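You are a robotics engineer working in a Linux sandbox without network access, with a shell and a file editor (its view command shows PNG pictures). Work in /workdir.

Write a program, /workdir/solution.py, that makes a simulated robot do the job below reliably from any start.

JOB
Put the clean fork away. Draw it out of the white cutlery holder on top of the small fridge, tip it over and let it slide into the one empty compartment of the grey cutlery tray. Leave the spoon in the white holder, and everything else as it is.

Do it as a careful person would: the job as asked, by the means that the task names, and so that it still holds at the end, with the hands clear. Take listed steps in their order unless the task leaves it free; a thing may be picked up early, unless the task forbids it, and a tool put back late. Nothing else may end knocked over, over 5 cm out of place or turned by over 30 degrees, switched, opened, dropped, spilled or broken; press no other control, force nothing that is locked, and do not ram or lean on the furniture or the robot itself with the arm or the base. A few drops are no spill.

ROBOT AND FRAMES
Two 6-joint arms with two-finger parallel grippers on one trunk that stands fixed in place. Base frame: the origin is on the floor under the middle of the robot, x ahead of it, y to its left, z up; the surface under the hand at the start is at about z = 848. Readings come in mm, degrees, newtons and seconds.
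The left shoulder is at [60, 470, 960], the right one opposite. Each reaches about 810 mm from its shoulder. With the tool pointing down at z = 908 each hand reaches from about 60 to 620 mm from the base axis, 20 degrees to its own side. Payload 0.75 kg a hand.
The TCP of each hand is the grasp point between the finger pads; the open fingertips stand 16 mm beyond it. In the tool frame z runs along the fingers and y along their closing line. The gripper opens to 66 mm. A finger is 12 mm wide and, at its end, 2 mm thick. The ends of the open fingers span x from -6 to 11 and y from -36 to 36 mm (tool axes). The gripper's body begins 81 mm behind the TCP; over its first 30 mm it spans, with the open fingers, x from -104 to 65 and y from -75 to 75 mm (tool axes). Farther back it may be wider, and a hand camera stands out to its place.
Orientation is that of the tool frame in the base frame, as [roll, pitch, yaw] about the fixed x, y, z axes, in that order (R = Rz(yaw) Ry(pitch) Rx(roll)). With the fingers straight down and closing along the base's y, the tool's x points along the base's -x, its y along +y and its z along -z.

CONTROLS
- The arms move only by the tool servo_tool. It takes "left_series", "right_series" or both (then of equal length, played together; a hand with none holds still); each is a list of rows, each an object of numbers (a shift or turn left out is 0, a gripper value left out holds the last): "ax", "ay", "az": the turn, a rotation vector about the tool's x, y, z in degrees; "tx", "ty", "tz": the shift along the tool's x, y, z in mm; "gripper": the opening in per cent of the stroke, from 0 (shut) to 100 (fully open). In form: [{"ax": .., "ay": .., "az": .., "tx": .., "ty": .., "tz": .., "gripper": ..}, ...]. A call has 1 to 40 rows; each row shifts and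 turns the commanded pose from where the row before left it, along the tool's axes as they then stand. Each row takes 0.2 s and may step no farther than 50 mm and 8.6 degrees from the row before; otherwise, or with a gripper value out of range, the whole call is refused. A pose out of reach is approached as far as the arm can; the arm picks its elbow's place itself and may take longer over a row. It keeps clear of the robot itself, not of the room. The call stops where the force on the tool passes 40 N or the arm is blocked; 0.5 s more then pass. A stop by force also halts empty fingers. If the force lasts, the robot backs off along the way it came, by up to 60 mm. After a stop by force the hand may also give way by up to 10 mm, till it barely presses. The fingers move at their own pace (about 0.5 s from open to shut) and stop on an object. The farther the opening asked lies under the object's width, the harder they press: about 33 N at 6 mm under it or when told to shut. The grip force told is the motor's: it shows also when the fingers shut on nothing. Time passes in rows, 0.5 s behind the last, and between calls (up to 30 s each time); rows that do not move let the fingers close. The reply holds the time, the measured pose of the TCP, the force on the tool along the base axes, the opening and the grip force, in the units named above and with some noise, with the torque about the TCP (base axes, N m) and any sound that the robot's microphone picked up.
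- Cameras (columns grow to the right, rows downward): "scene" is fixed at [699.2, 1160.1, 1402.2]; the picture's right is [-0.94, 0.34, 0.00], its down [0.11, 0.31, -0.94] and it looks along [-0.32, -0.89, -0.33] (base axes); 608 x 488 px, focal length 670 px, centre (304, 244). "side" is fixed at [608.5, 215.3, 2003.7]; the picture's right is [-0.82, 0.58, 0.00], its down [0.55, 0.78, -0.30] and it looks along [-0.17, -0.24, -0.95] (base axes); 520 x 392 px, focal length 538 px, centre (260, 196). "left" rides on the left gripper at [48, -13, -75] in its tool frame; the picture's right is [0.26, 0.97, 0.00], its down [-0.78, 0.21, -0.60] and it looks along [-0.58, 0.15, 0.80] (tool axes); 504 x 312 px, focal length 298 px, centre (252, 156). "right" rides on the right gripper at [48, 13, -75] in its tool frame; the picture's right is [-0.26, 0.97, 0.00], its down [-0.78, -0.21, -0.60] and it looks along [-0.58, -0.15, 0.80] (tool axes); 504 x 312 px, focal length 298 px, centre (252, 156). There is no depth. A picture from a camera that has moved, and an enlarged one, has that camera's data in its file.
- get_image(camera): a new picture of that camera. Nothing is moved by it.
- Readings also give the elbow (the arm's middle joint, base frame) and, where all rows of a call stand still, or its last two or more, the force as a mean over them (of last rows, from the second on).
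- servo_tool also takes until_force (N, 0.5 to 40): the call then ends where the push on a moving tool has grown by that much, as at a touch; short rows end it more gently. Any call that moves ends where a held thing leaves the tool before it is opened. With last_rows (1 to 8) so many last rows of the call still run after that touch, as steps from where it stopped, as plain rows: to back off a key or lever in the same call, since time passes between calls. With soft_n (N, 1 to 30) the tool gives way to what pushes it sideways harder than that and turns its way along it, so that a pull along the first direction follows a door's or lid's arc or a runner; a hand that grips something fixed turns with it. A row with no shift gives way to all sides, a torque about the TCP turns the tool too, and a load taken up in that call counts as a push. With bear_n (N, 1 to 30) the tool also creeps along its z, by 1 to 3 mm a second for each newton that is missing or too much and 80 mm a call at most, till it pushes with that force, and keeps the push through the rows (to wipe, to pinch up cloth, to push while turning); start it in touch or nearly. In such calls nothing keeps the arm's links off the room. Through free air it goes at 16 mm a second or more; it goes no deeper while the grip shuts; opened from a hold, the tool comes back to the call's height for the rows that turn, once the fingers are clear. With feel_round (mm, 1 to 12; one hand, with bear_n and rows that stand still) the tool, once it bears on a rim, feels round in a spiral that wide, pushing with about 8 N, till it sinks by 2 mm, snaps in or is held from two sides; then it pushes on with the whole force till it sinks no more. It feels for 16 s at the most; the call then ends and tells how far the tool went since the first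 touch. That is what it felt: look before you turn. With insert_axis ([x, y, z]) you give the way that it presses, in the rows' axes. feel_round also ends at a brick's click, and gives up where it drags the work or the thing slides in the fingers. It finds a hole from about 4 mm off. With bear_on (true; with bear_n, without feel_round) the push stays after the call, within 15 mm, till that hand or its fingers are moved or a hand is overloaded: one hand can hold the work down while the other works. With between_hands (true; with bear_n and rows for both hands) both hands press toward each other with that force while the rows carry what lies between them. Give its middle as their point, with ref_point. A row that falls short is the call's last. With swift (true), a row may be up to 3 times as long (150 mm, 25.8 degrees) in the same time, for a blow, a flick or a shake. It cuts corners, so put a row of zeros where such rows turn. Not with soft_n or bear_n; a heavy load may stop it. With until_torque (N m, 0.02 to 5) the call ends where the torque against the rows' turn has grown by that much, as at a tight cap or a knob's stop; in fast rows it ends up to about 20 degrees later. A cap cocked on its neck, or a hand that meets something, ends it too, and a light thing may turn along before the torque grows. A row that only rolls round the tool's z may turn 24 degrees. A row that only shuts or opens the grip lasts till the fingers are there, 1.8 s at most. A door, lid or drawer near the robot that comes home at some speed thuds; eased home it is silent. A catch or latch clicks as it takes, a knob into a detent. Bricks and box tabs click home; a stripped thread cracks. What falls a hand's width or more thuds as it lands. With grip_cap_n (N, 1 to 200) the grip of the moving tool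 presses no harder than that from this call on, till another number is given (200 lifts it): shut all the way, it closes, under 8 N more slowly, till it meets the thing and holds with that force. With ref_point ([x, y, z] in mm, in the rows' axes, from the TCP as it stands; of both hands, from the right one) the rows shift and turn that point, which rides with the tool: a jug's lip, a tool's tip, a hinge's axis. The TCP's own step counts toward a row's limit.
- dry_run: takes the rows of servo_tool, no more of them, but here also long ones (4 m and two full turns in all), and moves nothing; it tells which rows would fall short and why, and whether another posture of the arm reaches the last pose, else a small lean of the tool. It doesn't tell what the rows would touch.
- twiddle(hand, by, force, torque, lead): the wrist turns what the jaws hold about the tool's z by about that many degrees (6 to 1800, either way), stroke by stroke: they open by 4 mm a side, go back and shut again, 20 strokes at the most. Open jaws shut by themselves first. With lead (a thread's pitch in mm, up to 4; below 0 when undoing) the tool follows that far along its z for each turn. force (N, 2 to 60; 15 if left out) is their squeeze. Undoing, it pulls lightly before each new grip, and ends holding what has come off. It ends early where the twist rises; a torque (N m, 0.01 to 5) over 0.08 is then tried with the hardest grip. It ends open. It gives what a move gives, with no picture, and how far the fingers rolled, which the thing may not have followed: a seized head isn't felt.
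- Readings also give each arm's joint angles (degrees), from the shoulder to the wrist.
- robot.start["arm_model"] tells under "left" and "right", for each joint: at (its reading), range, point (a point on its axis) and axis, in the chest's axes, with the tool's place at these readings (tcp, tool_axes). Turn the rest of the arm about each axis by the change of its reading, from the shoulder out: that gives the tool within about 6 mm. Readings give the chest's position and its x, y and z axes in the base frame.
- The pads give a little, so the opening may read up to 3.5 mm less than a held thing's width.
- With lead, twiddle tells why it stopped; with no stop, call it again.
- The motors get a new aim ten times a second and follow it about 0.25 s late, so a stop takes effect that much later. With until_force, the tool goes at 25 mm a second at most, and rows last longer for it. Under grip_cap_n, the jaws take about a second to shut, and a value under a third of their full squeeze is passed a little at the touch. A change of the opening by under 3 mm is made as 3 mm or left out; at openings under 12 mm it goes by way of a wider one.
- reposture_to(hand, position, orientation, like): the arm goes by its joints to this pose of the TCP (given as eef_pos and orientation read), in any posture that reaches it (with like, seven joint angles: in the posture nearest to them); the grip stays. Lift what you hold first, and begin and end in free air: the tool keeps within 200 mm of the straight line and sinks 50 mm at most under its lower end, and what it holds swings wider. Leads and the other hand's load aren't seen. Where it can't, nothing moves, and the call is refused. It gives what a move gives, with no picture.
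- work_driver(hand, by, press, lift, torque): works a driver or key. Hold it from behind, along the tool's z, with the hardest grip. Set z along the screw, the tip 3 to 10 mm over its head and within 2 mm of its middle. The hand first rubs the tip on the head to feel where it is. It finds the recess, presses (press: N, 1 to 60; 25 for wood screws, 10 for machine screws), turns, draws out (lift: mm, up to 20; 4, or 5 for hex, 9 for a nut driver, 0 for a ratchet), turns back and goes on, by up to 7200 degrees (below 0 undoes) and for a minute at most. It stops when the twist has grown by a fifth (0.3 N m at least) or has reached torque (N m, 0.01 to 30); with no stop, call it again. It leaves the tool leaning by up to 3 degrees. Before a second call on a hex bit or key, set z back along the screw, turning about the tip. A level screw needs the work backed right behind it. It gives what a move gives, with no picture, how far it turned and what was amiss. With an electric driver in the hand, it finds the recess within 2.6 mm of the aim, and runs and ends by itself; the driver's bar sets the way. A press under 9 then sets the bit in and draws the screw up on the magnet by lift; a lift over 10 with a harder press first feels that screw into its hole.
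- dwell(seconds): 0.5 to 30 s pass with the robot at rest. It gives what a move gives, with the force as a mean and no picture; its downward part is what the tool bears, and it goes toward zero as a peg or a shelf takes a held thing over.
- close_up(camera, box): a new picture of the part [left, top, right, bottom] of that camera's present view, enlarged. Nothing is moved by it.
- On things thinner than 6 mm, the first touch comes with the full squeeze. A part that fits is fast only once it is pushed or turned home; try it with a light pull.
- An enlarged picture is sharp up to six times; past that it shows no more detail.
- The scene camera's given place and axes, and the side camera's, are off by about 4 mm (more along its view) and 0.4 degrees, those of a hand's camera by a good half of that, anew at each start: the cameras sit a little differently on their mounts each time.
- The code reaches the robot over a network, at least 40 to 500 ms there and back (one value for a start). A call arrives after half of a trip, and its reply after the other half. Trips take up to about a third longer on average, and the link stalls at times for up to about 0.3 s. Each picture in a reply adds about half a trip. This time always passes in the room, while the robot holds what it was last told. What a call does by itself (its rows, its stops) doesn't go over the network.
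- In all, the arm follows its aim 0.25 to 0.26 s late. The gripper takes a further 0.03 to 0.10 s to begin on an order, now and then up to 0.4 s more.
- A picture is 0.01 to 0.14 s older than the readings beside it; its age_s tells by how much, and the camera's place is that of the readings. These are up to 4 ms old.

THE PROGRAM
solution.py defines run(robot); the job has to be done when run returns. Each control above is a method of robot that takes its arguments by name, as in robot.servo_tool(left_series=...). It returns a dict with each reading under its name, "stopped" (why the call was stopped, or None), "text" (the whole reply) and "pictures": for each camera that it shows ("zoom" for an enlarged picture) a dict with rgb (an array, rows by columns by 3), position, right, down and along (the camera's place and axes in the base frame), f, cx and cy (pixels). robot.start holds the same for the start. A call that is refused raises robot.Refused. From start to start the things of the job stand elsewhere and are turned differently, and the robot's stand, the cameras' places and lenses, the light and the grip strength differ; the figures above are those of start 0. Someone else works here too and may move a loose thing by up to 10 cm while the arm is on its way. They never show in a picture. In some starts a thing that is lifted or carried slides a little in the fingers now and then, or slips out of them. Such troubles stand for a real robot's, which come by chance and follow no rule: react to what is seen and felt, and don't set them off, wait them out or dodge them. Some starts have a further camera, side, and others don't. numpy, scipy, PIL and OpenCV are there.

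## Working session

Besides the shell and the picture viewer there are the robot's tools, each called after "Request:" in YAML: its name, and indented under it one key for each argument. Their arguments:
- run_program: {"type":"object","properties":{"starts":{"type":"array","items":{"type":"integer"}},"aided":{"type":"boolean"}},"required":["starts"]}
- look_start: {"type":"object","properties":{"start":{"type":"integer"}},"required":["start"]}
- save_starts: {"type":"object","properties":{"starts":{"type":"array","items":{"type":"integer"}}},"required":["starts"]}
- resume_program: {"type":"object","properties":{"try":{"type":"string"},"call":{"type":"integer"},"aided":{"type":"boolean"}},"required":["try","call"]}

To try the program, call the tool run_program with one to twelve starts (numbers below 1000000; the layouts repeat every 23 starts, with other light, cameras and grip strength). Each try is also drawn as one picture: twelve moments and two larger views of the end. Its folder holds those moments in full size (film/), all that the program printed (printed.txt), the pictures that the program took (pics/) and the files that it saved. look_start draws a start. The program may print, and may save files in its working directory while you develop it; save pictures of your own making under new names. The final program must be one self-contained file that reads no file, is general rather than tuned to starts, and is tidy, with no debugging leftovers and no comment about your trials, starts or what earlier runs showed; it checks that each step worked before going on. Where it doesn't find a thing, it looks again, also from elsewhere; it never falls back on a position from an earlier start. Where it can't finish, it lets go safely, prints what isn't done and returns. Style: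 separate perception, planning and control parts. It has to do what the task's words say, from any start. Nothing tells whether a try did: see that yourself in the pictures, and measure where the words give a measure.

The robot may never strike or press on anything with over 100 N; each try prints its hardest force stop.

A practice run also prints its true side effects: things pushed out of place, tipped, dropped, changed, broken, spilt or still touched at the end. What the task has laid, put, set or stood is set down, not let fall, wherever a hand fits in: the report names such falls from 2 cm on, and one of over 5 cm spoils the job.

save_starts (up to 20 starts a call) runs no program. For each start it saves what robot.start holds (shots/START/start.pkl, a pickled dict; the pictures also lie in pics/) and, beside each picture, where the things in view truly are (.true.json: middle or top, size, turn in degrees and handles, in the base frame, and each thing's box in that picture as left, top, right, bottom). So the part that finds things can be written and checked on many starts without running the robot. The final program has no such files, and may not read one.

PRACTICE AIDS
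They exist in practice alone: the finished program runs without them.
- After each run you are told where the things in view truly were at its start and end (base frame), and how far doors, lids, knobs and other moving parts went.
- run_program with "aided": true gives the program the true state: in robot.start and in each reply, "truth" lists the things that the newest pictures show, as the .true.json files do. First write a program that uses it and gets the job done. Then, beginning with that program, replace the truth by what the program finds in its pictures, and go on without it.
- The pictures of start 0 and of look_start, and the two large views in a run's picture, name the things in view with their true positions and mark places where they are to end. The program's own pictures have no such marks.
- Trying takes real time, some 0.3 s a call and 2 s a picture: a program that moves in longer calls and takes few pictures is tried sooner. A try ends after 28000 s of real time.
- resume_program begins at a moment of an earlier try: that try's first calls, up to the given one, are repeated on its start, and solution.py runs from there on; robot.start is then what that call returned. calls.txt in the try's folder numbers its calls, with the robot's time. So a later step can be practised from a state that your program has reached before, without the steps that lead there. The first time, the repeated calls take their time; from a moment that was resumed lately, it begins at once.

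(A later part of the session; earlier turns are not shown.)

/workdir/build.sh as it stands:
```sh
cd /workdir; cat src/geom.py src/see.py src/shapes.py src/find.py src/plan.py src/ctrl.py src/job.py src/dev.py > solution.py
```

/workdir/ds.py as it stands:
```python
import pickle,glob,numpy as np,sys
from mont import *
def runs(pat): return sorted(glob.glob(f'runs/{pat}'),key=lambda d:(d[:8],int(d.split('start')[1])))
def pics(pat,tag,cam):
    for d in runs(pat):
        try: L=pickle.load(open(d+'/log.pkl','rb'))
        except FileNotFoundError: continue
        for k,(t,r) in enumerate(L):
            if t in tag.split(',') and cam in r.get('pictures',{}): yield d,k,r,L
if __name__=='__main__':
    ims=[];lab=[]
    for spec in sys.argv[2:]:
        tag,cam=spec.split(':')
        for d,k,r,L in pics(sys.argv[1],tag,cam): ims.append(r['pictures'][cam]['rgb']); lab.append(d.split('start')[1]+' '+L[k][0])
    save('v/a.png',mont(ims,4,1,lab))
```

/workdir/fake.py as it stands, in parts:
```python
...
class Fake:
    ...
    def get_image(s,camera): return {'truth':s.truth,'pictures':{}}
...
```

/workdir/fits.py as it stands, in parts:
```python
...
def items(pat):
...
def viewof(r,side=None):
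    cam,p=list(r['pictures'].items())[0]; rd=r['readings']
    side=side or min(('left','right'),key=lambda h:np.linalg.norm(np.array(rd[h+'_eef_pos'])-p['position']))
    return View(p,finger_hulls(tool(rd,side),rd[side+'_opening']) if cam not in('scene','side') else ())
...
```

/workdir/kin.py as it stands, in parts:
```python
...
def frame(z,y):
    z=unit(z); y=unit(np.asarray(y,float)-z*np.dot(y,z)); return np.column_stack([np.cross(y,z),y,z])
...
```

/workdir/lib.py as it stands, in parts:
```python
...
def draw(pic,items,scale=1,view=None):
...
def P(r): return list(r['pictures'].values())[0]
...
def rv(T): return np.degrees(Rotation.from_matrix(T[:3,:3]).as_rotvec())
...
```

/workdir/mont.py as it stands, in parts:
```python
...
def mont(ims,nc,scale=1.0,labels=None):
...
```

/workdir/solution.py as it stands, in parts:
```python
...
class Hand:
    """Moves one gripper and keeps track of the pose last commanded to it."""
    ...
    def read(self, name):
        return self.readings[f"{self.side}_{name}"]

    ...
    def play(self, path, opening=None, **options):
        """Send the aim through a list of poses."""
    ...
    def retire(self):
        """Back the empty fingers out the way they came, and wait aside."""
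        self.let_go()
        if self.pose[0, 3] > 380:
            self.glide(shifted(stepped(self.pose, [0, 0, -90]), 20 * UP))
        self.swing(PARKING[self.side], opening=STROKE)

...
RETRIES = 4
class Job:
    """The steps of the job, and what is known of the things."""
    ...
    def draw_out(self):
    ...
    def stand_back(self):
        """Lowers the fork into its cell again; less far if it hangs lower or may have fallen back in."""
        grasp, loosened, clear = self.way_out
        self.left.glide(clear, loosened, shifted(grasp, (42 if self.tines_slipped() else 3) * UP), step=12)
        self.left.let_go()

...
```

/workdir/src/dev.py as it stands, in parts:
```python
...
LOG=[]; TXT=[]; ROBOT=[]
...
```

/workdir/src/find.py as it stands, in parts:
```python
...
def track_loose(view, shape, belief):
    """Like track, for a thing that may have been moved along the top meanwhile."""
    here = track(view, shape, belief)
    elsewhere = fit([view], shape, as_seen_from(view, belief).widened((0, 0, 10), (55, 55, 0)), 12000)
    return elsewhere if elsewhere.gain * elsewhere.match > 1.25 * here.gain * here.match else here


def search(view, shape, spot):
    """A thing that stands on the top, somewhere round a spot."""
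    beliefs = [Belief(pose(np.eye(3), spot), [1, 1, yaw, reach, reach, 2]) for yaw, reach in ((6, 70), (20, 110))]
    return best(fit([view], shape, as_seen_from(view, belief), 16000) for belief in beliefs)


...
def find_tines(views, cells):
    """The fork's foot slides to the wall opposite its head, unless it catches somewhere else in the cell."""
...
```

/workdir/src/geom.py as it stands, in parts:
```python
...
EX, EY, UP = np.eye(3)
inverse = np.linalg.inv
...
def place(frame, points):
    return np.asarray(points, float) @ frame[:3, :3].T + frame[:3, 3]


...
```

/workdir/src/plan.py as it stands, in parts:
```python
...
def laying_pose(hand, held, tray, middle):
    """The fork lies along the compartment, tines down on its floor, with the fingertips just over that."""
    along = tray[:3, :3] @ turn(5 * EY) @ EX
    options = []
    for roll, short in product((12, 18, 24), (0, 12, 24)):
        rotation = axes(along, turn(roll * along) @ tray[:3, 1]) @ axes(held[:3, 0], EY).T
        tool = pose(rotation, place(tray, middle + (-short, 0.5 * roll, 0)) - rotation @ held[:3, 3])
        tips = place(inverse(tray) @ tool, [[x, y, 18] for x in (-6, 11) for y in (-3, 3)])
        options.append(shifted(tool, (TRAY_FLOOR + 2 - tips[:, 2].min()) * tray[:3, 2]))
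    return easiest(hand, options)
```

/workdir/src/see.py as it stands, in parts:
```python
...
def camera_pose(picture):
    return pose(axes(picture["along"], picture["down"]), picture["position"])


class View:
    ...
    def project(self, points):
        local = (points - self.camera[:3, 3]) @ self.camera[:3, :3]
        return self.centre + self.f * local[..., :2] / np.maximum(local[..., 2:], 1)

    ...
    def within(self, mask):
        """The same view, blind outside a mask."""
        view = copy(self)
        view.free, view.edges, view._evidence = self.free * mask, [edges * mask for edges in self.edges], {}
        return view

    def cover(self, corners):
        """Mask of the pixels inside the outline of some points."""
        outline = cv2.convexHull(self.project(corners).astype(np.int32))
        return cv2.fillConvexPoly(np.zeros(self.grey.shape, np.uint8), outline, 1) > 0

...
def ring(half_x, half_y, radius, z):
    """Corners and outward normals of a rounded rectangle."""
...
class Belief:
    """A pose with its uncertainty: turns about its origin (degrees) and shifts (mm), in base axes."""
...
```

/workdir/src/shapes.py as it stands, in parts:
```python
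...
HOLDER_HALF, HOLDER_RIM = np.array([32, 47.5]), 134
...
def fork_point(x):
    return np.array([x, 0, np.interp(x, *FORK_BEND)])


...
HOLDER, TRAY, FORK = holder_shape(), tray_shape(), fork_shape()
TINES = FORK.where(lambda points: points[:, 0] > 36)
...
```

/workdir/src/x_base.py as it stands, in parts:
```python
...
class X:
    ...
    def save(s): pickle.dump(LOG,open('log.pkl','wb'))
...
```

```bash
cd /workdir; sed -i 's/product((12, 18, 24), (0, 12, 24))/product((12, 18, 24), (-4, 6, 16))/' src/plan.py; sed -i "s/^RESUME=.*/RESUME=('020_start96','018_start75','018_start77','018_start81')/" src/dev.py; sh build.sh; python3 -c "import solution"; sed -n 22,27p runs/018_start75/calls.txt; grep -v "  fit" runs/018_start75/trace.txt | tail -6 | cut -c1-150
```

```text
22 35.9 s servo_tool
23 40.0 s servo_tool
24 42.0 s servo_tool
25 44.1 s dwell
26 44.2 s get_image
27 44.4 s get_image
  !! emulated in row 1: the held thing left the tool []
25 T44  right [ 204 -277 1126] op 66.0 F [3 1 1]
26  get_image [('fork', [509, 71, 944], -135, 109), ('holder', [510, 60, 917], 85, 0), ('y tray', [518, -220, 870], 90, 0)]
27  get_image [('fork', [509, 71, 944], -135, 109), ('holder', [510, 60, 917], 85, 0), ('y tray', [518, -220, 870], 90, 0)]
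28  get_image [('fork', [509, 71, 944], -135, 109), ('holder', [510, 60, 917], 85, 0), ('y tray', [518, -220, 870], 90, 0)]
29  get_image [('fork', [509, 71, 944], -135, 109), ('holder', [510, 60, 917], 85, 0), ('y tray', [518, -220, 870], 90, 0)]
```

Request:
resume_program:
  try: "020_start96"
  call: 25
  aided: true

```text
start 96: the program ran to its end; ended at 240 s after 97 calls; force stops 0; side effects: none; picture: runs/024_start96/film.png
truly, at the start (base frame, mm): fork middle [532.0, 86.0, 947.0], turned 160.0 degrees; cutlery tray top [571.0, -172.0, 854.0], turned 90.0 degrees; tablespoon middle [530.0, 45.0, 951.0], turned -175.0 degrees; teaspoon middle [512.0, -51.0, 861.0], turned 180.0 degrees; bottle opener middle [396.0, -300.0, 866.0], turned 94.0 degrees; cutlery tray middle [538.0, -220.0, 870.0], turned 90.0 degrees; cutlery holder middle [538.0, 60.0, 917.0], turned 90.0 degrees; spoon middle [558.0, -247.0, 863.0], turned 179.0 degrees; teaspoon middle [628.0, -102.0, 861.0], turned -180.0 degrees; spoon middle [588.0, -290.0, 863.0], turned -179.0 degrees; teaspoon middle [630.0, -72.0, 861.0], turned -180.0 degrees; spoon middle [572.0, -328.0, 885.0], turned 89.0 degrees
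truly, at the end (base frame, mm): fork middle [533.0, 85.0, 947.0], turned 136.0 degrees; cutlery tray top [571.0, -172.0, 854.0], turned 90.0 degrees; tablespoon middle [530.0, 46.0, 951.0], turned -174.0 degrees; bottle opener middle [396.0, -300.0, 866.0], turned 94.0 degrees; spoon middle [558.0, -247.0, 863.0], turned 179.0 degrees; cutlery tray middle [538.0, -220.0, 870.0], turned 90.0 degrees; spoon middle [572.0, -328.0, 885.0], turned 89.0 degrees; spoon middle [588.0, -290.0, 863.0], turned -179.0 degrees; teaspoon middle [512.0, -51.0, 861.0], turned 180.0 degrees
resumed from /workdir/runs/020_start96/log.pkl
Setback: the fork does not show in the holder
Setback: the fork does not show in the holder
Setback: the fork does not show in the holder
Setback: the fork does not show in the holder
Setback: the fork does not show in the holder
Not done: the fork has not been seen lying in the tray's empty compartment.
```

Request:
resume_program:
  try: "018_start75"
  call: 25
  aided: true

```text
start 75: the program ran to its end; ended at 147 s after 66 calls; force stops 0; side effects: none; picture: runs/025_start75/film.png
truly, at the start (base frame, mm): fork middle [512.0, 86.0, 947.0], turned 160.0 degrees; cutlery tray top [551.0, -172.0, 854.0], turned 90.0 degrees; tablespoon middle [510.0, 45.0, 951.0], turned -175.0 degrees; teaspoon middle [492.0, -51.0, 861.0], turned 180.0 degrees; bottle opener middle [376.0, -300.0, 866.0], turned 94.0 degrees; cutlery tray middle [518.0, -220.0, 870.0], turned 90.0 degrees; spoon middle [538.0, -247.0, 863.0], turned 179.0 degrees; cutlery holder middle [518.0, 60.0, 917.0], turned 90.0 degrees; spoon middle [568.0, -290.0, 863.0], turned -179.0 degrees; teaspoon middle [608.0, -102.0, 861.0], turned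 -180.0 degrees; spoon middle [552.0, -328.0, 885.0], turned 89.0 degrees; teaspoon middle [610.0, -72.0, 861.0], turned -180.0 degrees
truly, at the end (base frame, mm): fork middle [509.0, 71.0, 944.0], turned -135.0 degrees; cutlery tray top [551.0, -172.0, 854.0], turned 90.0 degrees; tablespoon middle [501.0, 44.0, 951.0], turned -175.0 degrees; bottle opener middle [376.0, -300.0, 866.0], turned 94.0 degrees; spoon middle [538.0, -247.0, 863.0], turned 179.0 degrees; cutlery tray middle [518.0, -220.0, 870.0], turned 90.0 degrees; spoon middle [552.0, -328.0, 885.0], turned 89.0 degrees; spoon middle [568.0, -290.0, 863.0], turned -179.0 degrees; teaspoon middle [492.0, -51.0, 861.0], turned 180.0 degrees; cutlery holder middle [510.0, 60.0, 917.0], turned 85.0 degrees
resumed from /workdir/runs/018_start75/log.pkl
Setback: the fork does not show in the holder
Setback: the fork does not show in the holder
Setback: the fork does not show in the holder
Setback: the fork does not show in the holder
Setback: the fork does not show in the holder
Not done: the fork has not been seen lying in the tray's empty compartment.
```

```bash
cd /workdir; grep -h "standing" runs/02[45]*/trace.txt | cut -c1-120; grep -h "fit TINES" runs/025*/trace.txt | head -12 | awk '{printf "%s ", $4}'; echo; python3 - <<'E'
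from fits import *
ims=[];lab=[]
for pat in('024*','025*'):
    it=[x for x in items(pat) if any(f['shape']=='TINES' for f in x[3])][:2]
    for d,tag,r,fits in it:
        f=max((f for f in fits if f['shape']=='TINES'),key=lambda f:f['gain']); p=P(r); T=camera_pose(p)@inverse(f['cameras'][-1])@f['frame']
        sc=750/p['rgb'].shape[1]; im=draw(p,[(TINES,T)],sc); ims.append((255*(im/255.)**.75).astype(np.uint8)); lab.append('%s %.2f'%(d[5:],f['match']))
save('v/a.png',mont(ims,2,1,lab))
E
```

```text
   # standing 0.13 [-28.  33.  91.] [-0.18  0.05  0.98] [-0.95  0.25 -0.18]
   # standing 0.11 [-8. 19. 95.] [-0.36  0.24  0.9 ] [ 0.85 -0.32  0.43]
   # standing 0.13 [-31.  24.  91.] [-0.13  0.2   0.97] [-0.94  0.29 -0.18]
0.03 0.03 0.07 0.12 0.03 0.04 0.08 0.11 0.04 0.04 0.06 0.10 
```

View /workdir/v/a.png

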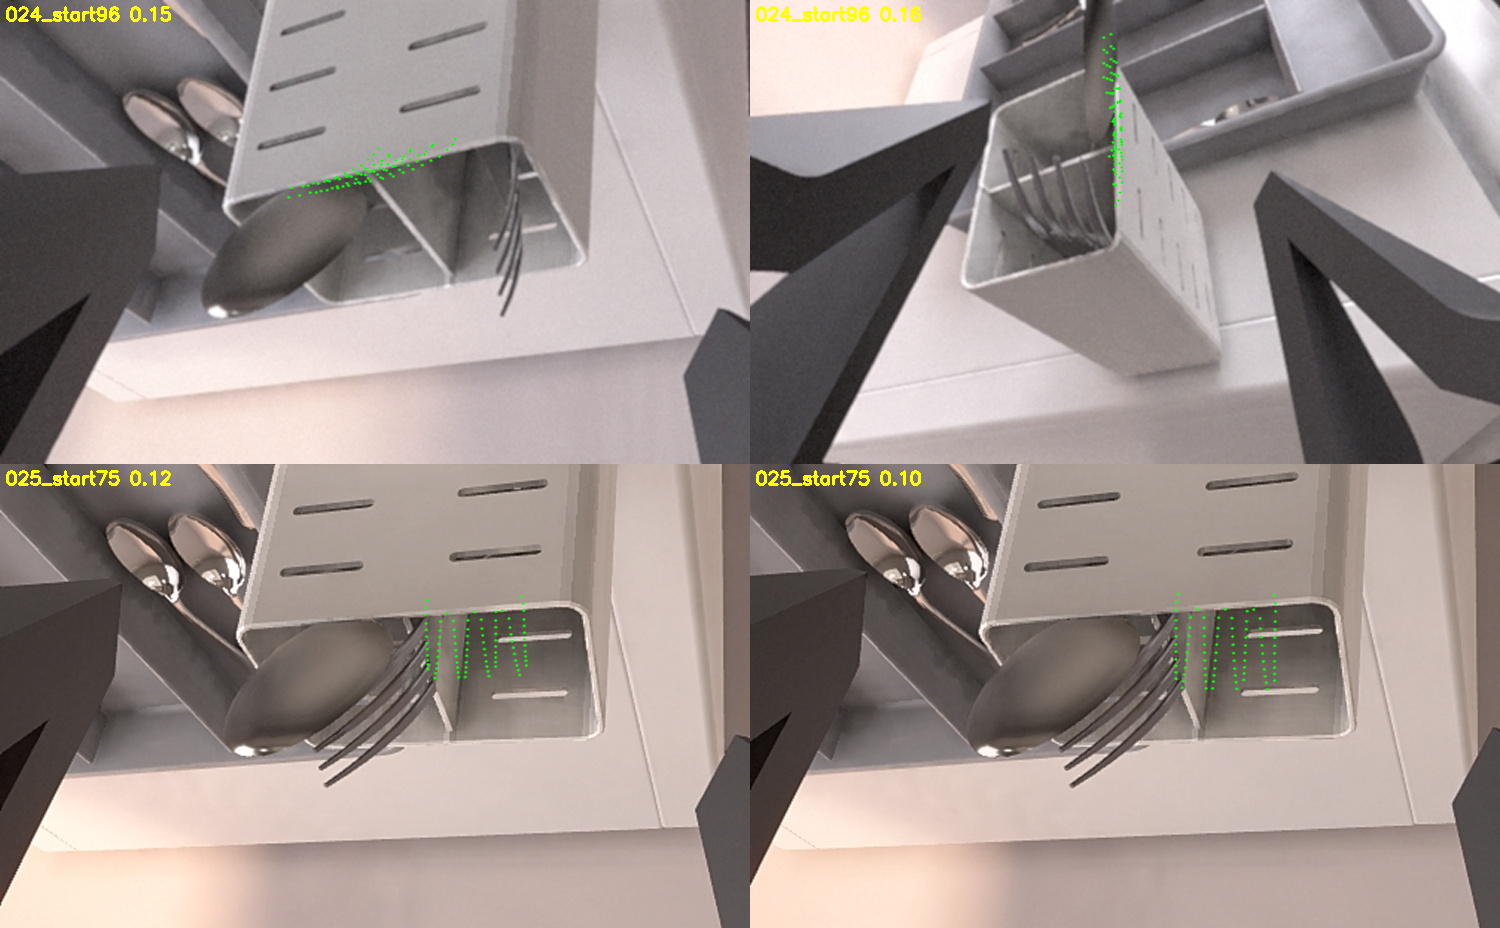

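```bash
cd /workdir; cat > src/mode_stress.py <<'E'
def _stress(self):
    r=ROBOT[0]; grip=Hand.grip
    for cap in CAPS:
        def g(h,opening):
            h.play([h.aim]*(6 if opening==0 else 2),opening,grip_cap_n=cap)
            if opening==0: info.append((h.read('opening'),h.read('grip_force'))); r.get_image(camera='left'); probe()
        def probe():
            t=[t for t in LOG[-1][1]['truth'] if t['name']=='fork' and 'centre' in t]; P_=self.left.pose
            info.append(((np.array(t[0]['centre'])-P_[:3,3])@P_[:3,:3]).round().astype(int).tolist() if t else None)
        info=[]; Hand.grip=g
        try: self.draw_out()
        except Setback as e: info.append(str(e))
        r.get_image(camera='scene'); probe(); info.append(self.left.read('opening')); print('cap',cap,*info)
        if self.left.held is not None: self.stand_back()
        self.left.retire()
Job.advance=_stress; RETRIES=0; CAPS=(14,10,10,7)
E
sh build.sh; cat src/mode_stress.py >> solution.py; python3 -c "import solution"
```

```text
(no output)
```

Request:
run_program:
  starts: [40,96,104,105]
  aided: true

```text
start 40: the program ran to its end; ended at 177 s after 89 calls; force stops 0; side effects: none; picture: runs/026_start40/film.png
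truly, at the start (base frame, mm): fork middle [562.0, 136.0, 947.0], turned 160.0 degrees; cutlery tray top [601.0, -122.0, 854.0], turned 90.0 degrees; tablespoon middle [560.0, 95.0, 951.0], turned -175.0 degrees; bottle opener middle [426.0, -250.0, 866.0], turned 94.0 degrees; teaspoon middle [542.0, -1.0, 861.0], turned 180.0 degrees; spoon middle [588.0, -197.0, 863.0], turned 179.0 degrees; cutlery tray middle [568.0, -170.0, 870.0], turned 90.0 degrees; spoon middle [618.0, -240.0, 863.0], turned -179.0 degrees; spoon middle [602.0, -278.0, 885.0], turned 89.0 degrees; cutlery holder middle [568.0, 110.0, 917.0], turned 90.0 degrees
truly, at the end (base frame, mm): fork middle [552.0, 136.0, 947.0], turned 156.0 degrees; cutlery tray top [601.0, -122.0, 854.0], turned 90.0 degrees; tablespoon middle [553.0, 97.0, 951.0], turned -174.0 degrees; bottle opener middle [426.0, -250.0, 866.0], turned 94.0 degrees; teaspoon middle [542.0, -1.0, 861.0], turned 180.0 degrees; spoon middle [588.0, -197.0, 863.0], turned 179.0 degrees; cutlery tray middle [568.0, -170.0, 870.0], turned 90.0 degrees; cutlery holder middle [560.0, 112.0, 917.0], turned 92.0 degrees; spoon middle [618.0, -240.0, 863.0], turned -179.0 degrees; spoon middle [602.0, -278.0, 885.0], turned 89.0 degrees
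truly, parts that move: light switch rocker turns from -7 (shut) to 7 (open) degrees: 7 at the start, 7 to 7 on the way, 7 at the end
cap 14 (3.2, 12.3) [-56, -21, 20] [-58, -20, 23] 3.2
cap 10 (3.9, 10.4) [-55, -24, 21] [-56, -18, 22] 3.2
cap 10 (3.5, 11.1) [-55, -23, 20] the fork has slipped in the fingers [-69, -17, 25] 0.0
cap 7 (3.5, 7.8) [-54, -20, 19] [-50, -17, 19] 3.2
The fork lies in the compartment that was empty.

start 96: the program ran to its end; ended at 196 s after 92 calls; force stops 0; side effects: none; picture: runs/026_start96/film.png
truly, at the start (base frame, mm): fork middle [532.0, 86.0, 947.0], turned 160.0 degrees; cutlery tray top [571.0, -172.0, 854.0], turned 90.0 degrees; tablespoon middle [530.0, 45.0, 951.0], turned -175.0 degrees; teaspoon middle [512.0, -51.0, 861.0], turned 180.0 degrees; bottle opener middle [396.0, -300.0, 866.0], turned 94.0 degrees; cutlery tray middle [538.0, -220.0, 870.0], turned 90.0 degrees; cutlery holder middle [538.0, 60.0, 917.0], turned 90.0 degrees; spoon middle [558.0, -247.0, 863.0], turned 179.0 degrees; teaspoon middle [628.0, -102.0, 861.0], turned -180.0 degrees; spoon middle [588.0, -290.0, 863.0], turned -179.0 degrees; teaspoon middle [630.0, -72.0, 861.0], turned -180.0 degrees; spoon middle [572.0, -328.0, 885.0], turned 89.0 degrees
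truly, at the end (base frame, mm): fork middle [522.0, 92.0, 948.0], turned 156.0 degrees; cutlery tray top [571.0, -172.0, 854.0], turned 90.0 degrees; tablespoon middle [523.0, 52.0, 951.0], turned -172.0 degrees; teaspoon middle [512.0, -51.0, 861.0], turned 180.0 degrees; bottle opener middle [396.0, -300.0, 866.0], turned 94.0 degrees; cutlery holder middle [530.0, 68.0, 917.0], turned 92.0 degrees; cutlery tray middle [538.0, -220.0, 870.0], turned 90.0 degrees; spoon middle [558.0, -247.0, 863.0], turned 179.0 degrees; teaspoon middle [628.0, -102.0, 861.0], turned -180.0 degrees; spoon middle [588.0, -290.0, 863.0], turned -179.0 degrees; teaspoon middle [630.0, -72.0, 861.0], turned -180.0 degrees; spoon middle [572.0, -328.0, 885.0], turned 89.0 degrees
cap 14 (3.4, 15.0) [-55, -19, 22] [-54, -16, 23] 3.0
cap 10 (3.3, 10.1) [-59, -21, 22] [-57, -18, 24] 3.2
cap 10 (2.9, 10.5) [-55, -16, 21] [-53, -16, 21] 2.9
cap 7 (2.2, 8.1) [-54, -12, 18] [-51, -15, 17] 2.3
The fork lies in the compartment that was empty.

start 104: the program ran to its end; ended at 217 s after 111 calls; force stops 0; side effects: none; picture: runs/026_start104/film.png
truly, at the start (base frame, mm): fork middle [561.0, 86.0, 947.0], turned 160.0 degrees; cutlery tray top [600.0, -172.0, 854.0], turned 90.0 degrees; tablespoon middle [559.0, 45.0, 951.0], turned -175.0 degrees; bottle opener middle [425.0, -300.0, 866.0], turned 94.0 degrees; teaspoon middle [541.0, -51.0, 861.0], turned 180.0 degrees; spoon middle [587.0, -247.0, 863.0], turned 179.0 degrees; cutlery tray middle [567.0, -220.0, 870.0], turned 90.0 degrees; spoon middle [617.0, -290.0, 863.0], turned -179.0 degrees; spoon middle [601.0, -328.0, 885.0], turned 89.0 degrees; cutlery holder middle [567.0, 60.0,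 917.0], turned 90.0 degrees; teaspoon middle [657.0, -102.0, 861.0], turned -180.0 degrees; teaspoon middle [659.0, -72.0, 861.0], turned -180.0 degrees
truly, at the end (base frame, mm): fork middle [554.0, 81.0, 950.0], turned 169.0 degrees; cutlery tray top [600.0, -172.0, 854.0], turned 90.0 degrees; tablespoon middle [556.0, 48.0, 951.0], turned -177.0 degrees; bottle opener middle [425.0, -300.0, 866.0], turned 94.0 degrees; teaspoon middle [541.0, -51.0, 861.0], turned 180.0 degrees; spoon middle [587.0, -247.0, 863.0], turned 179.0 degrees; cutlery tray middle [567.0, -220.0, 870.0], turned 90.0 degrees; spoon middle [617.0, -290.0, 863.0], turned -179.0 degrees; spoon middle [601.0, -328.0, 885.0], turned 89.0 degrees; cutlery holder middle [565.0, 63.0, 917.0], turned 87.0 degrees; teaspoon middle [657.0, -102.0, 861.0], turned -180.0 degrees; teaspoon middle [659.0, -72.0, 861.0], turned -180.0 degrees
truly, parts that move: light switch rocker turns from -7 (shut) to 7 (open) degrees: 7 at the start, 7 to 7 on the way, 7 at the end
cap 14 (3.6, 13.0) [-47, -24, 14] [-43, -15, 17] 3.1
cap 10 (1.8, 10.3) [-51, -24, 9] [-49, -14, 13] 1.6
cap 10 (3.1, 10.9) [-47, -21, 13] [-45, -13, 14] 3.1
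cap 7 (3.1, 11.1) [-45, -20, 14] [-43, -14, 15] 3.1
The fork lies in the compartment that was empty.

start 105: the program ran to its end; ended at 189 s after 95 calls; force stops 0; side effects: none; picture: runs/026_start105/film.png
truly, at the start (base frame, mm): fork middle [607.0, 86.0, 947.0], turned 160.0 degrees; cutlery tray top [646.0, -172.0, 854.0], turned 90.0 degrees; tablespoon middle [605.0, 45.0, 951.0], turned -175.0 degrees; bottle opener middle [471.0, -300.0, 866.0], turned 94.0 degrees; teaspoon middle [587.0, -51.0, 861.0], turned 180.0 degrees; spoon middle [633.0, -247.0, 863.0], turned 179.0 degrees; cutlery tray middle [613.0, -220.0, 870.0], turned 90.0 degrees; cutlery holder middle [613.0, 60.0, 917.0], turned 90.0 degrees
truly, at the end (base frame, mm): fork middle [605.0, 85.0, 948.0], turned 152.0 degrees; cutlery tray top [646.0, -172.0, 854.0], turned 90.0 degrees; tablespoon middle [604.0, 45.0, 951.0], turned -176.0 degrees; bottle opener middle [471.0, -300.0, 866.0], turned 94.0 degrees; teaspoon middle [587.0, -51.0, 861.0], turned 180.0 degrees; spoon middle [633.0, -247.0, 863.0], turned 179.0 degrees; cutlery tray middle [613.0, -220.0, 870.0], turned 90.0 degrees; cutlery holder middle [612.0, 61.0, 917.0], turned 88.0 degrees
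cap 14 (3.5, 14.2) [-55, -16, 28] [-58, -12, 31] 3.2
cap 10 the holder was not found [-33, 61, 224] 65.8
cap 10 (3.0, 11.5) [-62, -14, 31] [-64, -13, 32] 3.0
cap 7 (3.5, 8.5) [-54, -15, 32] [-56, -12, 35] 3.5
The fork lies in the compartment that was empty.
```

```bash
cd /workdir; grep -A3 "find_holder.*get_image" runs/026_start105/trace.txt | grep "fit\|get_image" | cut -c1-110 | sed -n '1,32p'; python3 - <<'E'
from fits import *
import collections
lv=collections.defaultdict(list)
for pat in('013*','014*','015*','018*','020*','021*','022*','026*'):
    for d,tag,r,fits in items(pat):
        t=[f for f in fits if f['shape']=='HOLDER']
        if not t or 'zoom' in r['pictures']: continue
        dist=np.linalg.norm(P(r)['position']-t[0]['frame'][:3,3]-134*UP)
        key=tag.split(':')[0]+('_far' if dist>330 else '_mid' if dist>200 else '_near' if dist>125 else '_at')
        lv[key].append(max(f['gain'] for f in t))
for k,v in lv.items(): print(k,len(v),np.percentile(v,[0,2,10,50,100]).round(2).tolist())
E
```

```text
2 find_holder:719 get_image [('fork', [607, 86, 947], 160, 66), ('holder', [613, 60, 917], 90, 0), ('y tray', 
      fit HOLDER m 0.28 g 0.28 d [ 40 -43  14] r [ 0 -2 -2]
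      fit HOLDER m 0.28 g 0.28 d [ 40 -43  14] r [ 0 -2 -2]
4 find_holder:724 get_image [('fork', [607, 86, 947], 160, 66), ('holder', [613, 60, 917], 90, 0), ('y tray', 
      fit HOLDER m 0.30 g 0.26 d [-2 12 -4] r [1 0 0]
      fit HOLDER m 0.30 g 0.26 d [-3 12 -3] r [1 0 0]
23 find_holder:719 get_image [('fork', [609, 84, 946], 157, 64), ('holder', [612, 61, 917], 89, 0), ('y tray',
      fit HOLDER m 0.25 g 0.25 d [ 46 -50   7] r [-1  0 -4]
      fit HOLDER m 0.26 g 0.26 d [ 44 -46  10] r [ 0 -1 -3]
25 find_holder:724 get_image [('fork', [609, 84, 946], 157, 64), ('holder', [612, 61, 917], 89, 0), ('y tray',
      fit HOLDER m 0.26 g 0.23 d [-6 16 -1] r [1 0 0]
      fit HOLDER m 0.26 g 0.22 d [-6 16 -1] r [1 0 0]
27 find_holder:719 get_image [('fork', [609, 84, 946], 157, 64), ('y tray', [613, -220, 870], 90, 0), ('holder
      fit HOLDER m 0.35 g 0.35 d [  59 -159   10] r [ 1 -2 -3]
      fit HOLDER m 0.35 g 0.35 d [  60 -160    9] r [ 1 -2 -3]
29 find_holder:724 get_image [('fork', [609, 84, 946], 157, 64), ('holder', [612, 61, 917], 89, 0), ('y tray',
      fit HOLDER m 0.27 g 0.24 d [-4 11  1] r [0 0 0]
      fit HOLDER m 0.28 g 0.24 d [-4 11  1] r [0 0 0]
31 find_holder:719 get_image [('fork', [609, 84, 946], 157, 64), ('holder', [612, 61, 917], 89, 0), ('y tray',
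      fit HOLDER m 0.34 g 0.28 d [48 70 35] r [-1 -7 -3]
      fit HOLDER m 0.36 g 0.28 d [46 69 37] r [-3 -7 -6]
33 find_holder:724 get_image [('fork', [609, 84, 946], 157, 64), ('holder', [612, 61, 917], 89, 0), ('y tray',
      fit HOLDER m 0.22 g 0.21 d [  8  13 -11] r [1 1 1]
      fit HOLDER m 0.25 g 0.24 d [ 12  11 -20] r [2 3 2]
34  get_image [('fork', [609, 84, 946], 157, 64), ('holder', [612, 61, 917], 89, 0), ('y tray', [613, -220, 87
39 find_holder:719 get_image [('fork', [609, 84, 946], 157, 64), ('holder', [612, 61, 917], 89, 0), ('y tray',
      fit HOLDER m 0.33 g 0.33 d [ 39 -42  15] r [ 0 -2 -3]
      fit HOLDER m 0.33 g 0.33 d [ 39 -42  15] r [ 0 -2 -3]
41 find_holder:724 get_image [('fork', [609, 84, 946], 157, 64), ('holder', [612, 61, 917], 89, 0), ('y tray',
      fit HOLDER m 0.28 g 0.24 d [-2 13 -3] r [1 0 0]
      fit HOLDER m 0.28 g 0.24 d [-2 13 -2] r [1 0 0]
43 find_holder:719 get_image [('fork', [609, 84, 946], 157, 64), ('y tray', [613, -220, 870], 90, 0), ('holder
find_holder_far 79 [0.26, 0.28, 0.33, 0.36, 0.45]
find_holder_mid 79 [0.23, 0.24, 0.29, 0.35, 0.41]
watch_holder_mid 72 [0.16, 0.17, 0.32, 0.4, 0.43]
watch_holder_near 175 [0.21, 0.21, 0.23, 0.28, 0.4]
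watch_holder_at 2 [0.24, 0.24, 0.24, 0.25, 0.26]
```

```bash
cd /workdir; cat > t40.py <<'E'
from fits import *
import collections
lv=collections.defaultdict(list)
for pat in('014*','015*','018*','020*','021*','022*','026*'):
    for d,tag,r,fits in items(pat):
        t=[f for f in fits if f['shape']=='HOLDER']
        if not t or 'zoom' in r['pictures']: continue
        dist=np.linalg.norm(P(r)['position']-t[0]['frame'][:3,3]-134*UP)
        key=tag.split(':')[0]+('_far' if dist>330 else '_mid' if dist>200 else '_near')
        f=max(t,key=lambda f:f['gain']); lv[key].append((f['gain'],f['match'],d[5:],r['n'],P(r),f['frame'])); lv[key].sort(key=lambda x:x[0]); 
        lv[key]=[x if i<12 else x[:4] for i,x in enumerate(lv[key])]
ims=[];lab=[]
for k,v in lv.items():
    print(k,len(v),[('%.2f/%.2f'%x[:2],x[2][-3:]) for x in v[:10]]); seen=set()
    for x in v[:12]:
        if x[2] not in seen and len(seen)<3 and k!='find_holder_far': seen.add(x[2]); ims.append(draw(x[4],[(HOLDER,x[5])],1)); lab.append('%s %d %.2f'%(x[2],x[3],x[0]))
save('v/a.png',mont(ims,3,1,lab))
E
python3 t40.py
```

```text
find_holder_far 64 [('0.26/0.26', '105'), ('0.28/0.28', '105'), ('0.28/0.36', '105'), ('0.32/0.32', 't74'), ('0.32/0.37', 't99'), ('0.32/0.32', 't81'), ('0.33/0.33', 't66'), ('0.33/0.33', '105'), ('0.33/0.33', '103'), ('0.33/0.33', 't74')]
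find_holder_mid 64 [('0.23/0.26', '105'), ('0.24/0.25', '105'), ('0.24/0.28', '105'), ('0.24/0.28', '105'), ('0.26/0.30', '105'), ('0.27/0.32', '105'), ('0.28/0.32', '105'), ('0.29/0.36', 't66'), ('0.29/0.36', 't66'), ('0.29/0.35', 't66')]
watch_holder_mid 57 [('0.31/0.31', '105'), ('0.33/0.33', '105'), ('0.34/0.34', '105'), ('0.35/0.35', 't47'), ('0.36/0.36', '203'), ('0.37/0.37', 't72'), ('0.38/0.38', 't72'), ('0.38/0.38', 't99'), ('0.38/0.38', 't78'), ('0.38/0.38', 't99')]
watch_holder_near 148 [('0.21/0.27', 't40'), ('0.21/0.28', 't40'), ('0.22/0.28', 't40'), ('0.22/0.29', 't40'), ('0.22/0.28', 't76'), ('0.23/0.30', '105'), ('0.23/0.30', '105'), ('0.23/0.30', 't81'), ('0.23/0.30', '105'), ('0.23/0.30', 't96')]
```

View /workdir/v/a.png

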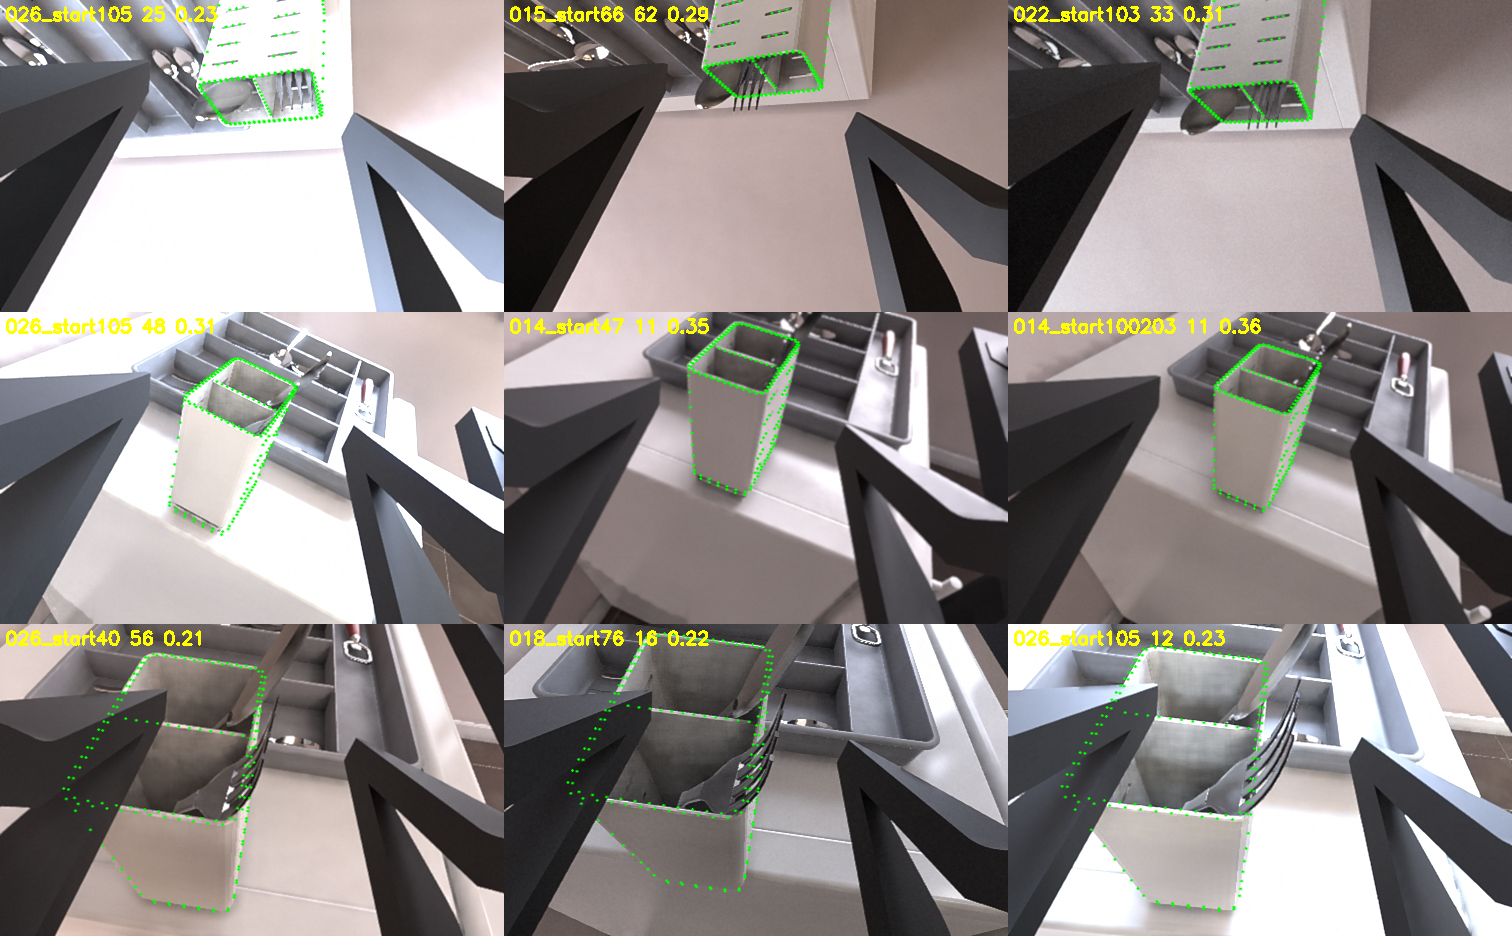

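```bash
cd /workdir; cat > t41.py <<'E'
from fits import *
import collections
BOX=list(product((-36,36),(-52,52),(0,140)))
null=collections.defaultdict(list); bright=collections.defaultdict(list)
for pat in('026_start105','022*','021*'):
    for d,tag,r,fits in items(pat):
        t=[f for f in fits if f['shape']=='HOLDER']
        if not t or 'zoom' in r['pictures']: continue
        dist=np.linalg.norm(P(r)['position']-t[0]['frame'][:3,3]-134*UP)
        key=tag.split(':')[0]+('_far' if dist>330 else '_mid' if dist>200 else '_near')
        f=max(t,key=lambda f:f['gain']); prior=Belief(t[0]['prior'],np.array([2,2,2,5,5,5.]))
        if key=='find_holder_far': go=lambda v: search(v,HOLDER,t[0]['prior'][:3,3])
        else: go=lambda v: track_loose(v,HOLDER,prior)
        if len(null[key])<8:
            v=viewof(r,'left'); b=go(v.within((~v.cover(place(f['frame'],BOX))).astype(np.float32))); null[key].append(b.gain)
        if '105' in d and len(bright[key])<6:
            for k in(1.12,1.25):
                r2=dict(r,pictures={'left':dict(P(r),rgb=np.clip(P(r)['rgb']*k,0,255).astype(np.uint8))}); b=go(viewof(r2,'left'))
                bright[key].append('x%.2f %.2f>%.2f e%d'%(k,f['gain'],b.gain,np.linalg.norm(place(b.frame,134*UP)-place(f['frame'],134*UP))))
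for k in null: print(k,'null',np.round(sorted(null[k]),2).astype(float).round(2).tolist(),'\n   ',bright[k])
E
time python3 t41.py
```

```text
find_holder_far null [0.11, 0.14, 0.14, 0.15, 0.17, 0.17, 0.17, 0.19] 
    ['x1.12 0.28>0.22 e4', 'x1.25 0.28>0.23 e5', 'x1.12 0.26>0.23 e16', 'x1.25 0.26>0.19 e16', 'x1.12 0.35>0.30 e1', 'x1.25 0.35>0.24 e3']
find_holder_mid null [0.1, 0.11, 0.11, 0.12, 0.12, 0.13, 0.14, 0.17] 
    ['x1.12 0.26>0.22 e2', 'x1.25 0.26>0.18 e1', 'x1.12 0.23>0.18 e3', 'x1.25 0.23>0.14 e3', 'x1.12 0.24>0.20 e0', 'x1.25 0.24>0.13 e3']
watch_holder_mid null [0.28, 0.29, 0.3, 0.3, 0.32, 0.33, 0.33, 0.34] 
    ['x1.12 0.34>0.31 e5', 'x1.25 0.34>0.28 e1', 'x1.12 0.31>0.30 e4', 'x1.25 0.31>0.29 e4', 'x1.12 0.33>0.33 e4', 'x1.25 0.33>0.31 e4']
watch_holder_near null [0.09, 0.1, 0.1, 0.11, 0.12, 0.13, 0.2, 0.21] 
    ['x1.12 0.28>0.25 e1', 'x1.25 0.28>0.24 e1', 'x1.12 0.23>0.21 e0', 'x1.25 0.23>0.18 e1', 'x1.12 0.28>0.25 e4', 'x1.25 0.28>0.25 e3']
real	1m4.891s
user	1m19.526s
sys	0m1.891s
```

```bash
cd /workdir; cat > t42.py <<'E'
from fits import *
BOX=list(product((-36,36),(-52,52),(0,140))); ims=[];lab=[]
for pat in('026_start105','022_start99','021*'):
    n=0
    for d,tag,r,fits in items(pat):
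        t=[f for f in fits if f['shape']=='HOLDER']
        if not t or not tag.startswith('watch_holder') or n: continue
        n=1; f=max(t,key=lambda f:f['gain']); prior=Belief(t[0]['prior'],np.array([2,2,2,5,5,5.]))
        v=viewof(r,'left'); w=v.within((~v.cover(place(f['frame'],BOX))).astype(np.float32)); b=track_loose(w,HOLDER,prior)
        ims.append(draw(P(r),[(HOLDER,b.frame)],1,w)); lab.append('%.2f/%.2f'%(b.match,b.gain)); print((b.frame[:3,3]-f['frame'][:3,3]).round(),rv(b.frame@inverse(f['frame'])))
save('v/a.png',mont(ims,3,1,lab))
E
python3 t42.py
```

```text
[-42. -83.  12.] [-2.2 -0.4 -2.9]
[-55. -55.  24.] [ 3.5 -0.4  0.4]
[-53. -56.  29.] [-0.9 -0.6  0.8]
```

View /workdir/v/a.png

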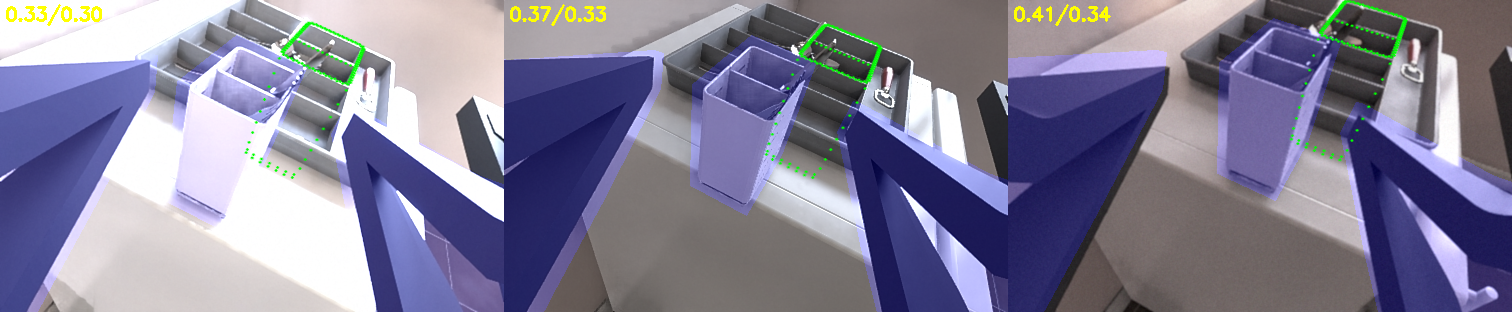

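```bash
cd /workdir; cat > t43.py <<'E'
from fits import *
import sys
def off_rim(view,w):
    line=np.zeros(view.grey.shape,np.uint8); rim=ring(*HOLDER_HALF-0.8,7,HOLDER_RIM)[0]
    width=max(2,int(round(w*view.f/np.linalg.norm(view.camera[:3,3]-HOLDER_RIM*UP))))
    cv2.polylines(line,[view.project(c).round().astype(np.int32) for c in(rim,np.array([[-31,0,130],[31,0,130.]]))],False,1,width)
    return view.within(1-line)
first=[]
for pat in sys.argv[1:]:
    done=set(); front=None
    for d,tag,r,fits in items(pat):
        t=[f for f in fits if f['shape']=='TINES']
        if not t or d in done: continue
        v=viewof(r,'left'); v.camera=t[0]['cameras'][-1]
        if 'zoom' in r['pictures']: front=v; continue
        done.add(d); out=[]
        for w in(0,4.5):
            vs=[off_rim(x,w) for x in(front,v)] if w else [front,v]
            a,b,c,e=find_tines(vs[:1],(1,)),find_tines(vs,(1,)),find_tines(vs[:1],(-1,)),find_tines(vs,(-1,))
            out.append('fork %.2f %.2f/%.2f spoon %.2f %.2f/%.2f'%(a.match,b.match,b.gain,c.match,e.match,e.gain)); tip=place(b.frame,fork_point(66))
            out.append(str(tip.round().astype(int)))
        print(d[5:].ljust(16),*out,flush=True)
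E
(timeout 560 python3 t43.py '024*' '026*' '016*' '017*' '022*' > /tmp/a.txt &  timeout 560 python3 t43.py '014*' '020*' > /tmp/b.txt; wait); cat /tmp/a.txt /tmp/b.txt
```

```text
024_start96      fork 0.15 0.16/0.16 spoon 0.12 0.13/0.12 [-41  12 155] fork 0.07 0.12/0.10 spoon 0.18 0.11/0.09 [-34  41 157]
026_start40      fork 0.29 0.25/0.25 spoon 0.14 0.10/0.08 [-34  34 156] fork 0.31 0.31/0.20 spoon 0.13 0.13/0.11 [-34  34 156]
026_start96      fork 0.24 0.23/0.23 spoon 0.15 0.13/0.11 [-34  34 154] fork 0.28 0.27/0.16 spoon 0.16 0.16/0.10 [-34  34 156]
026_start104     fork 0.20 0.21/0.21 spoon 0.11 0.12/0.09 [-36  36 156] fork 0.24 0.26/0.20 spoon 0.13 0.14/0.12 [-36  36 155]
026_start105     fork 0.25 0.23/0.23 spoon 0.14 0.08/0.07 [-36  37 155] fork 0.26 0.27/0.21 spoon 0.09 0.14/0.12 [-36  37 157]
016_start40      fork 0.21 0.20/0.20 spoon 0.19 0.15/0.15 [ 41  11 153] fork 0.24 0.25/0.20 spoon 0.10 0.18/0.14 [ 39  12 152]
017_start66      fork 0.22 0.18/0.18 spoon 0.22 0.18/0.18 [-37  26 155] fork 0.21 0.17/0.13 spoon 0.17 0.17/0.15 [-35  23 157]
022_start99      fork 0.23 0.24/0.24 spoon 0.15 0.13/0.10 [-36  36 154] fork 0.24 0.20/0.18 spoon 0.15 0.16/0.08 [-35  36 156]
022_start100     fork 0.29 0.27/0.27 spoon 0.19 0.11/0.08 [-35  35 154] fork 0.31 0.34/0.26 spoon 0.12 0.12/0.08 [-35  35 155]
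022_start101     fork 0.31 0.26/0.26 spoon 0.06 0.10/0.08 [-34  35 156] fork 0.29 0.31/0.22 spoon 0.07 0.10/0.06 [-34  35 156]
022_start102     fork 0.24 0.26/0.26 spoon 0.13 0.10/0.09 [-34  34 154] fork 0.27 0.30/0.19 spoon 0.14 0.15/0.10 [-35  35 156]
022_start103     fork 0.27 0.22/0.22 spoon 0.16 0.14/0.12 [-35  35 155] fork 0.29 0.29/0.19 spoon 0.19 0.15/0.10 [-35  35 154]
014_start47      fork 0.25 0.21/0.21 spoon 0.17 0.11/0.08 [-35  35 155] fork 0.25 0.25/0.18 spoon 0.16 0.16/0.08 [-35  35 155]
014_start100203  fork 0.25 0.22/0.22 spoon 0.12 0.12/0.09 [-36  35 156] fork 0.27 0.24/0.17 spoon 0.08 0.10/0.06 [-34  34 156]
014_start200417  fork 0.27 0.24/0.24 spoon 0.15 0.11/0.10 [-33  35 155] fork 0.26 0.31/0.23 spoon 0.19 0.14/0.08 [-33  35 156]
014_start300529  fork 0.27 0.23/0.23 spoon 0.14 0.15/0.11 [-34  35 156] fork 0.32 0.31/0.22 spoon 0.11 0.17/0.14 [-34  35 156]
014_start400638  fork 0.30 0.26/0.26 spoon 0.09 0.09/0.08 [-35  36 155] fork 0.27 0.31/0.22 spoon 0.08 0.12/0.07 [-35  36 156]
014_start500741  fork 0.24 0.22/0.22 spoon 0.17 0.10/0.07 [-35  29 154] fork 0.34 0.31/0.20 spoon 0.12 0.14/0.06 [-34  35 156]
014_start600852  fork 0.27 0.23/0.23 spoon 0.18 0.13/0.10 [-35  35 155] fork 0.27 0.29/0.21 spoon 0.19 0.16/0.09 [-35  35 153]
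014_start700963  fork 0.28 0.26/0.26 spoon 0.14 0.12/0.10 [-34  35 156] fork 0.28 0.30/0.22 spoon 0.18 0.13/0.08 [-34  35 156]
020_start93      fork 0.28 0.26/0.26 spoon 0.12 0.08/0.07 [-35  35 155] fork 0.26 0.31/0.22 spoon 0.16 0.13/0.08 [-35  35 154]
020_start94      fork 0.22 0.24/0.24 spoon 0.23 0.12/0.10 [-33  34 154] fork 0.23 0.27/0.18 spoon 0.22 0.20/0.11 [-33  34 155]
020_start95      fork 0.25 0.26/0.26 spoon 0.16 0.13/0.11 [-34  35 153] fork 0.24 0.29/0.20 spoon 0.13 0.11/0.05 [-34  35 156]
020_start96      fork 0.24 0.24/0.24 spoon 0.13 0.13/0.12 [-34  35 155] fork 0.24 0.28/0.17 spoon 0.16 0.17/0.11 [-34  35 156]
020_start97      fork 0.28 0.27/0.27 spoon 0.07 0.11/0.11 [-36  36 156] fork 0.27 0.23/0.19 spoon 0.09 0.14/0.10 [-34  35 155]
020_start98      fork 0.31 0.25/0.25 spoon 0.13 0.08/0.06 [-36  36 156] fork 0.30 0.30/0.23 spoon 0.14 0.11/0.07 [-36  36 156]
```

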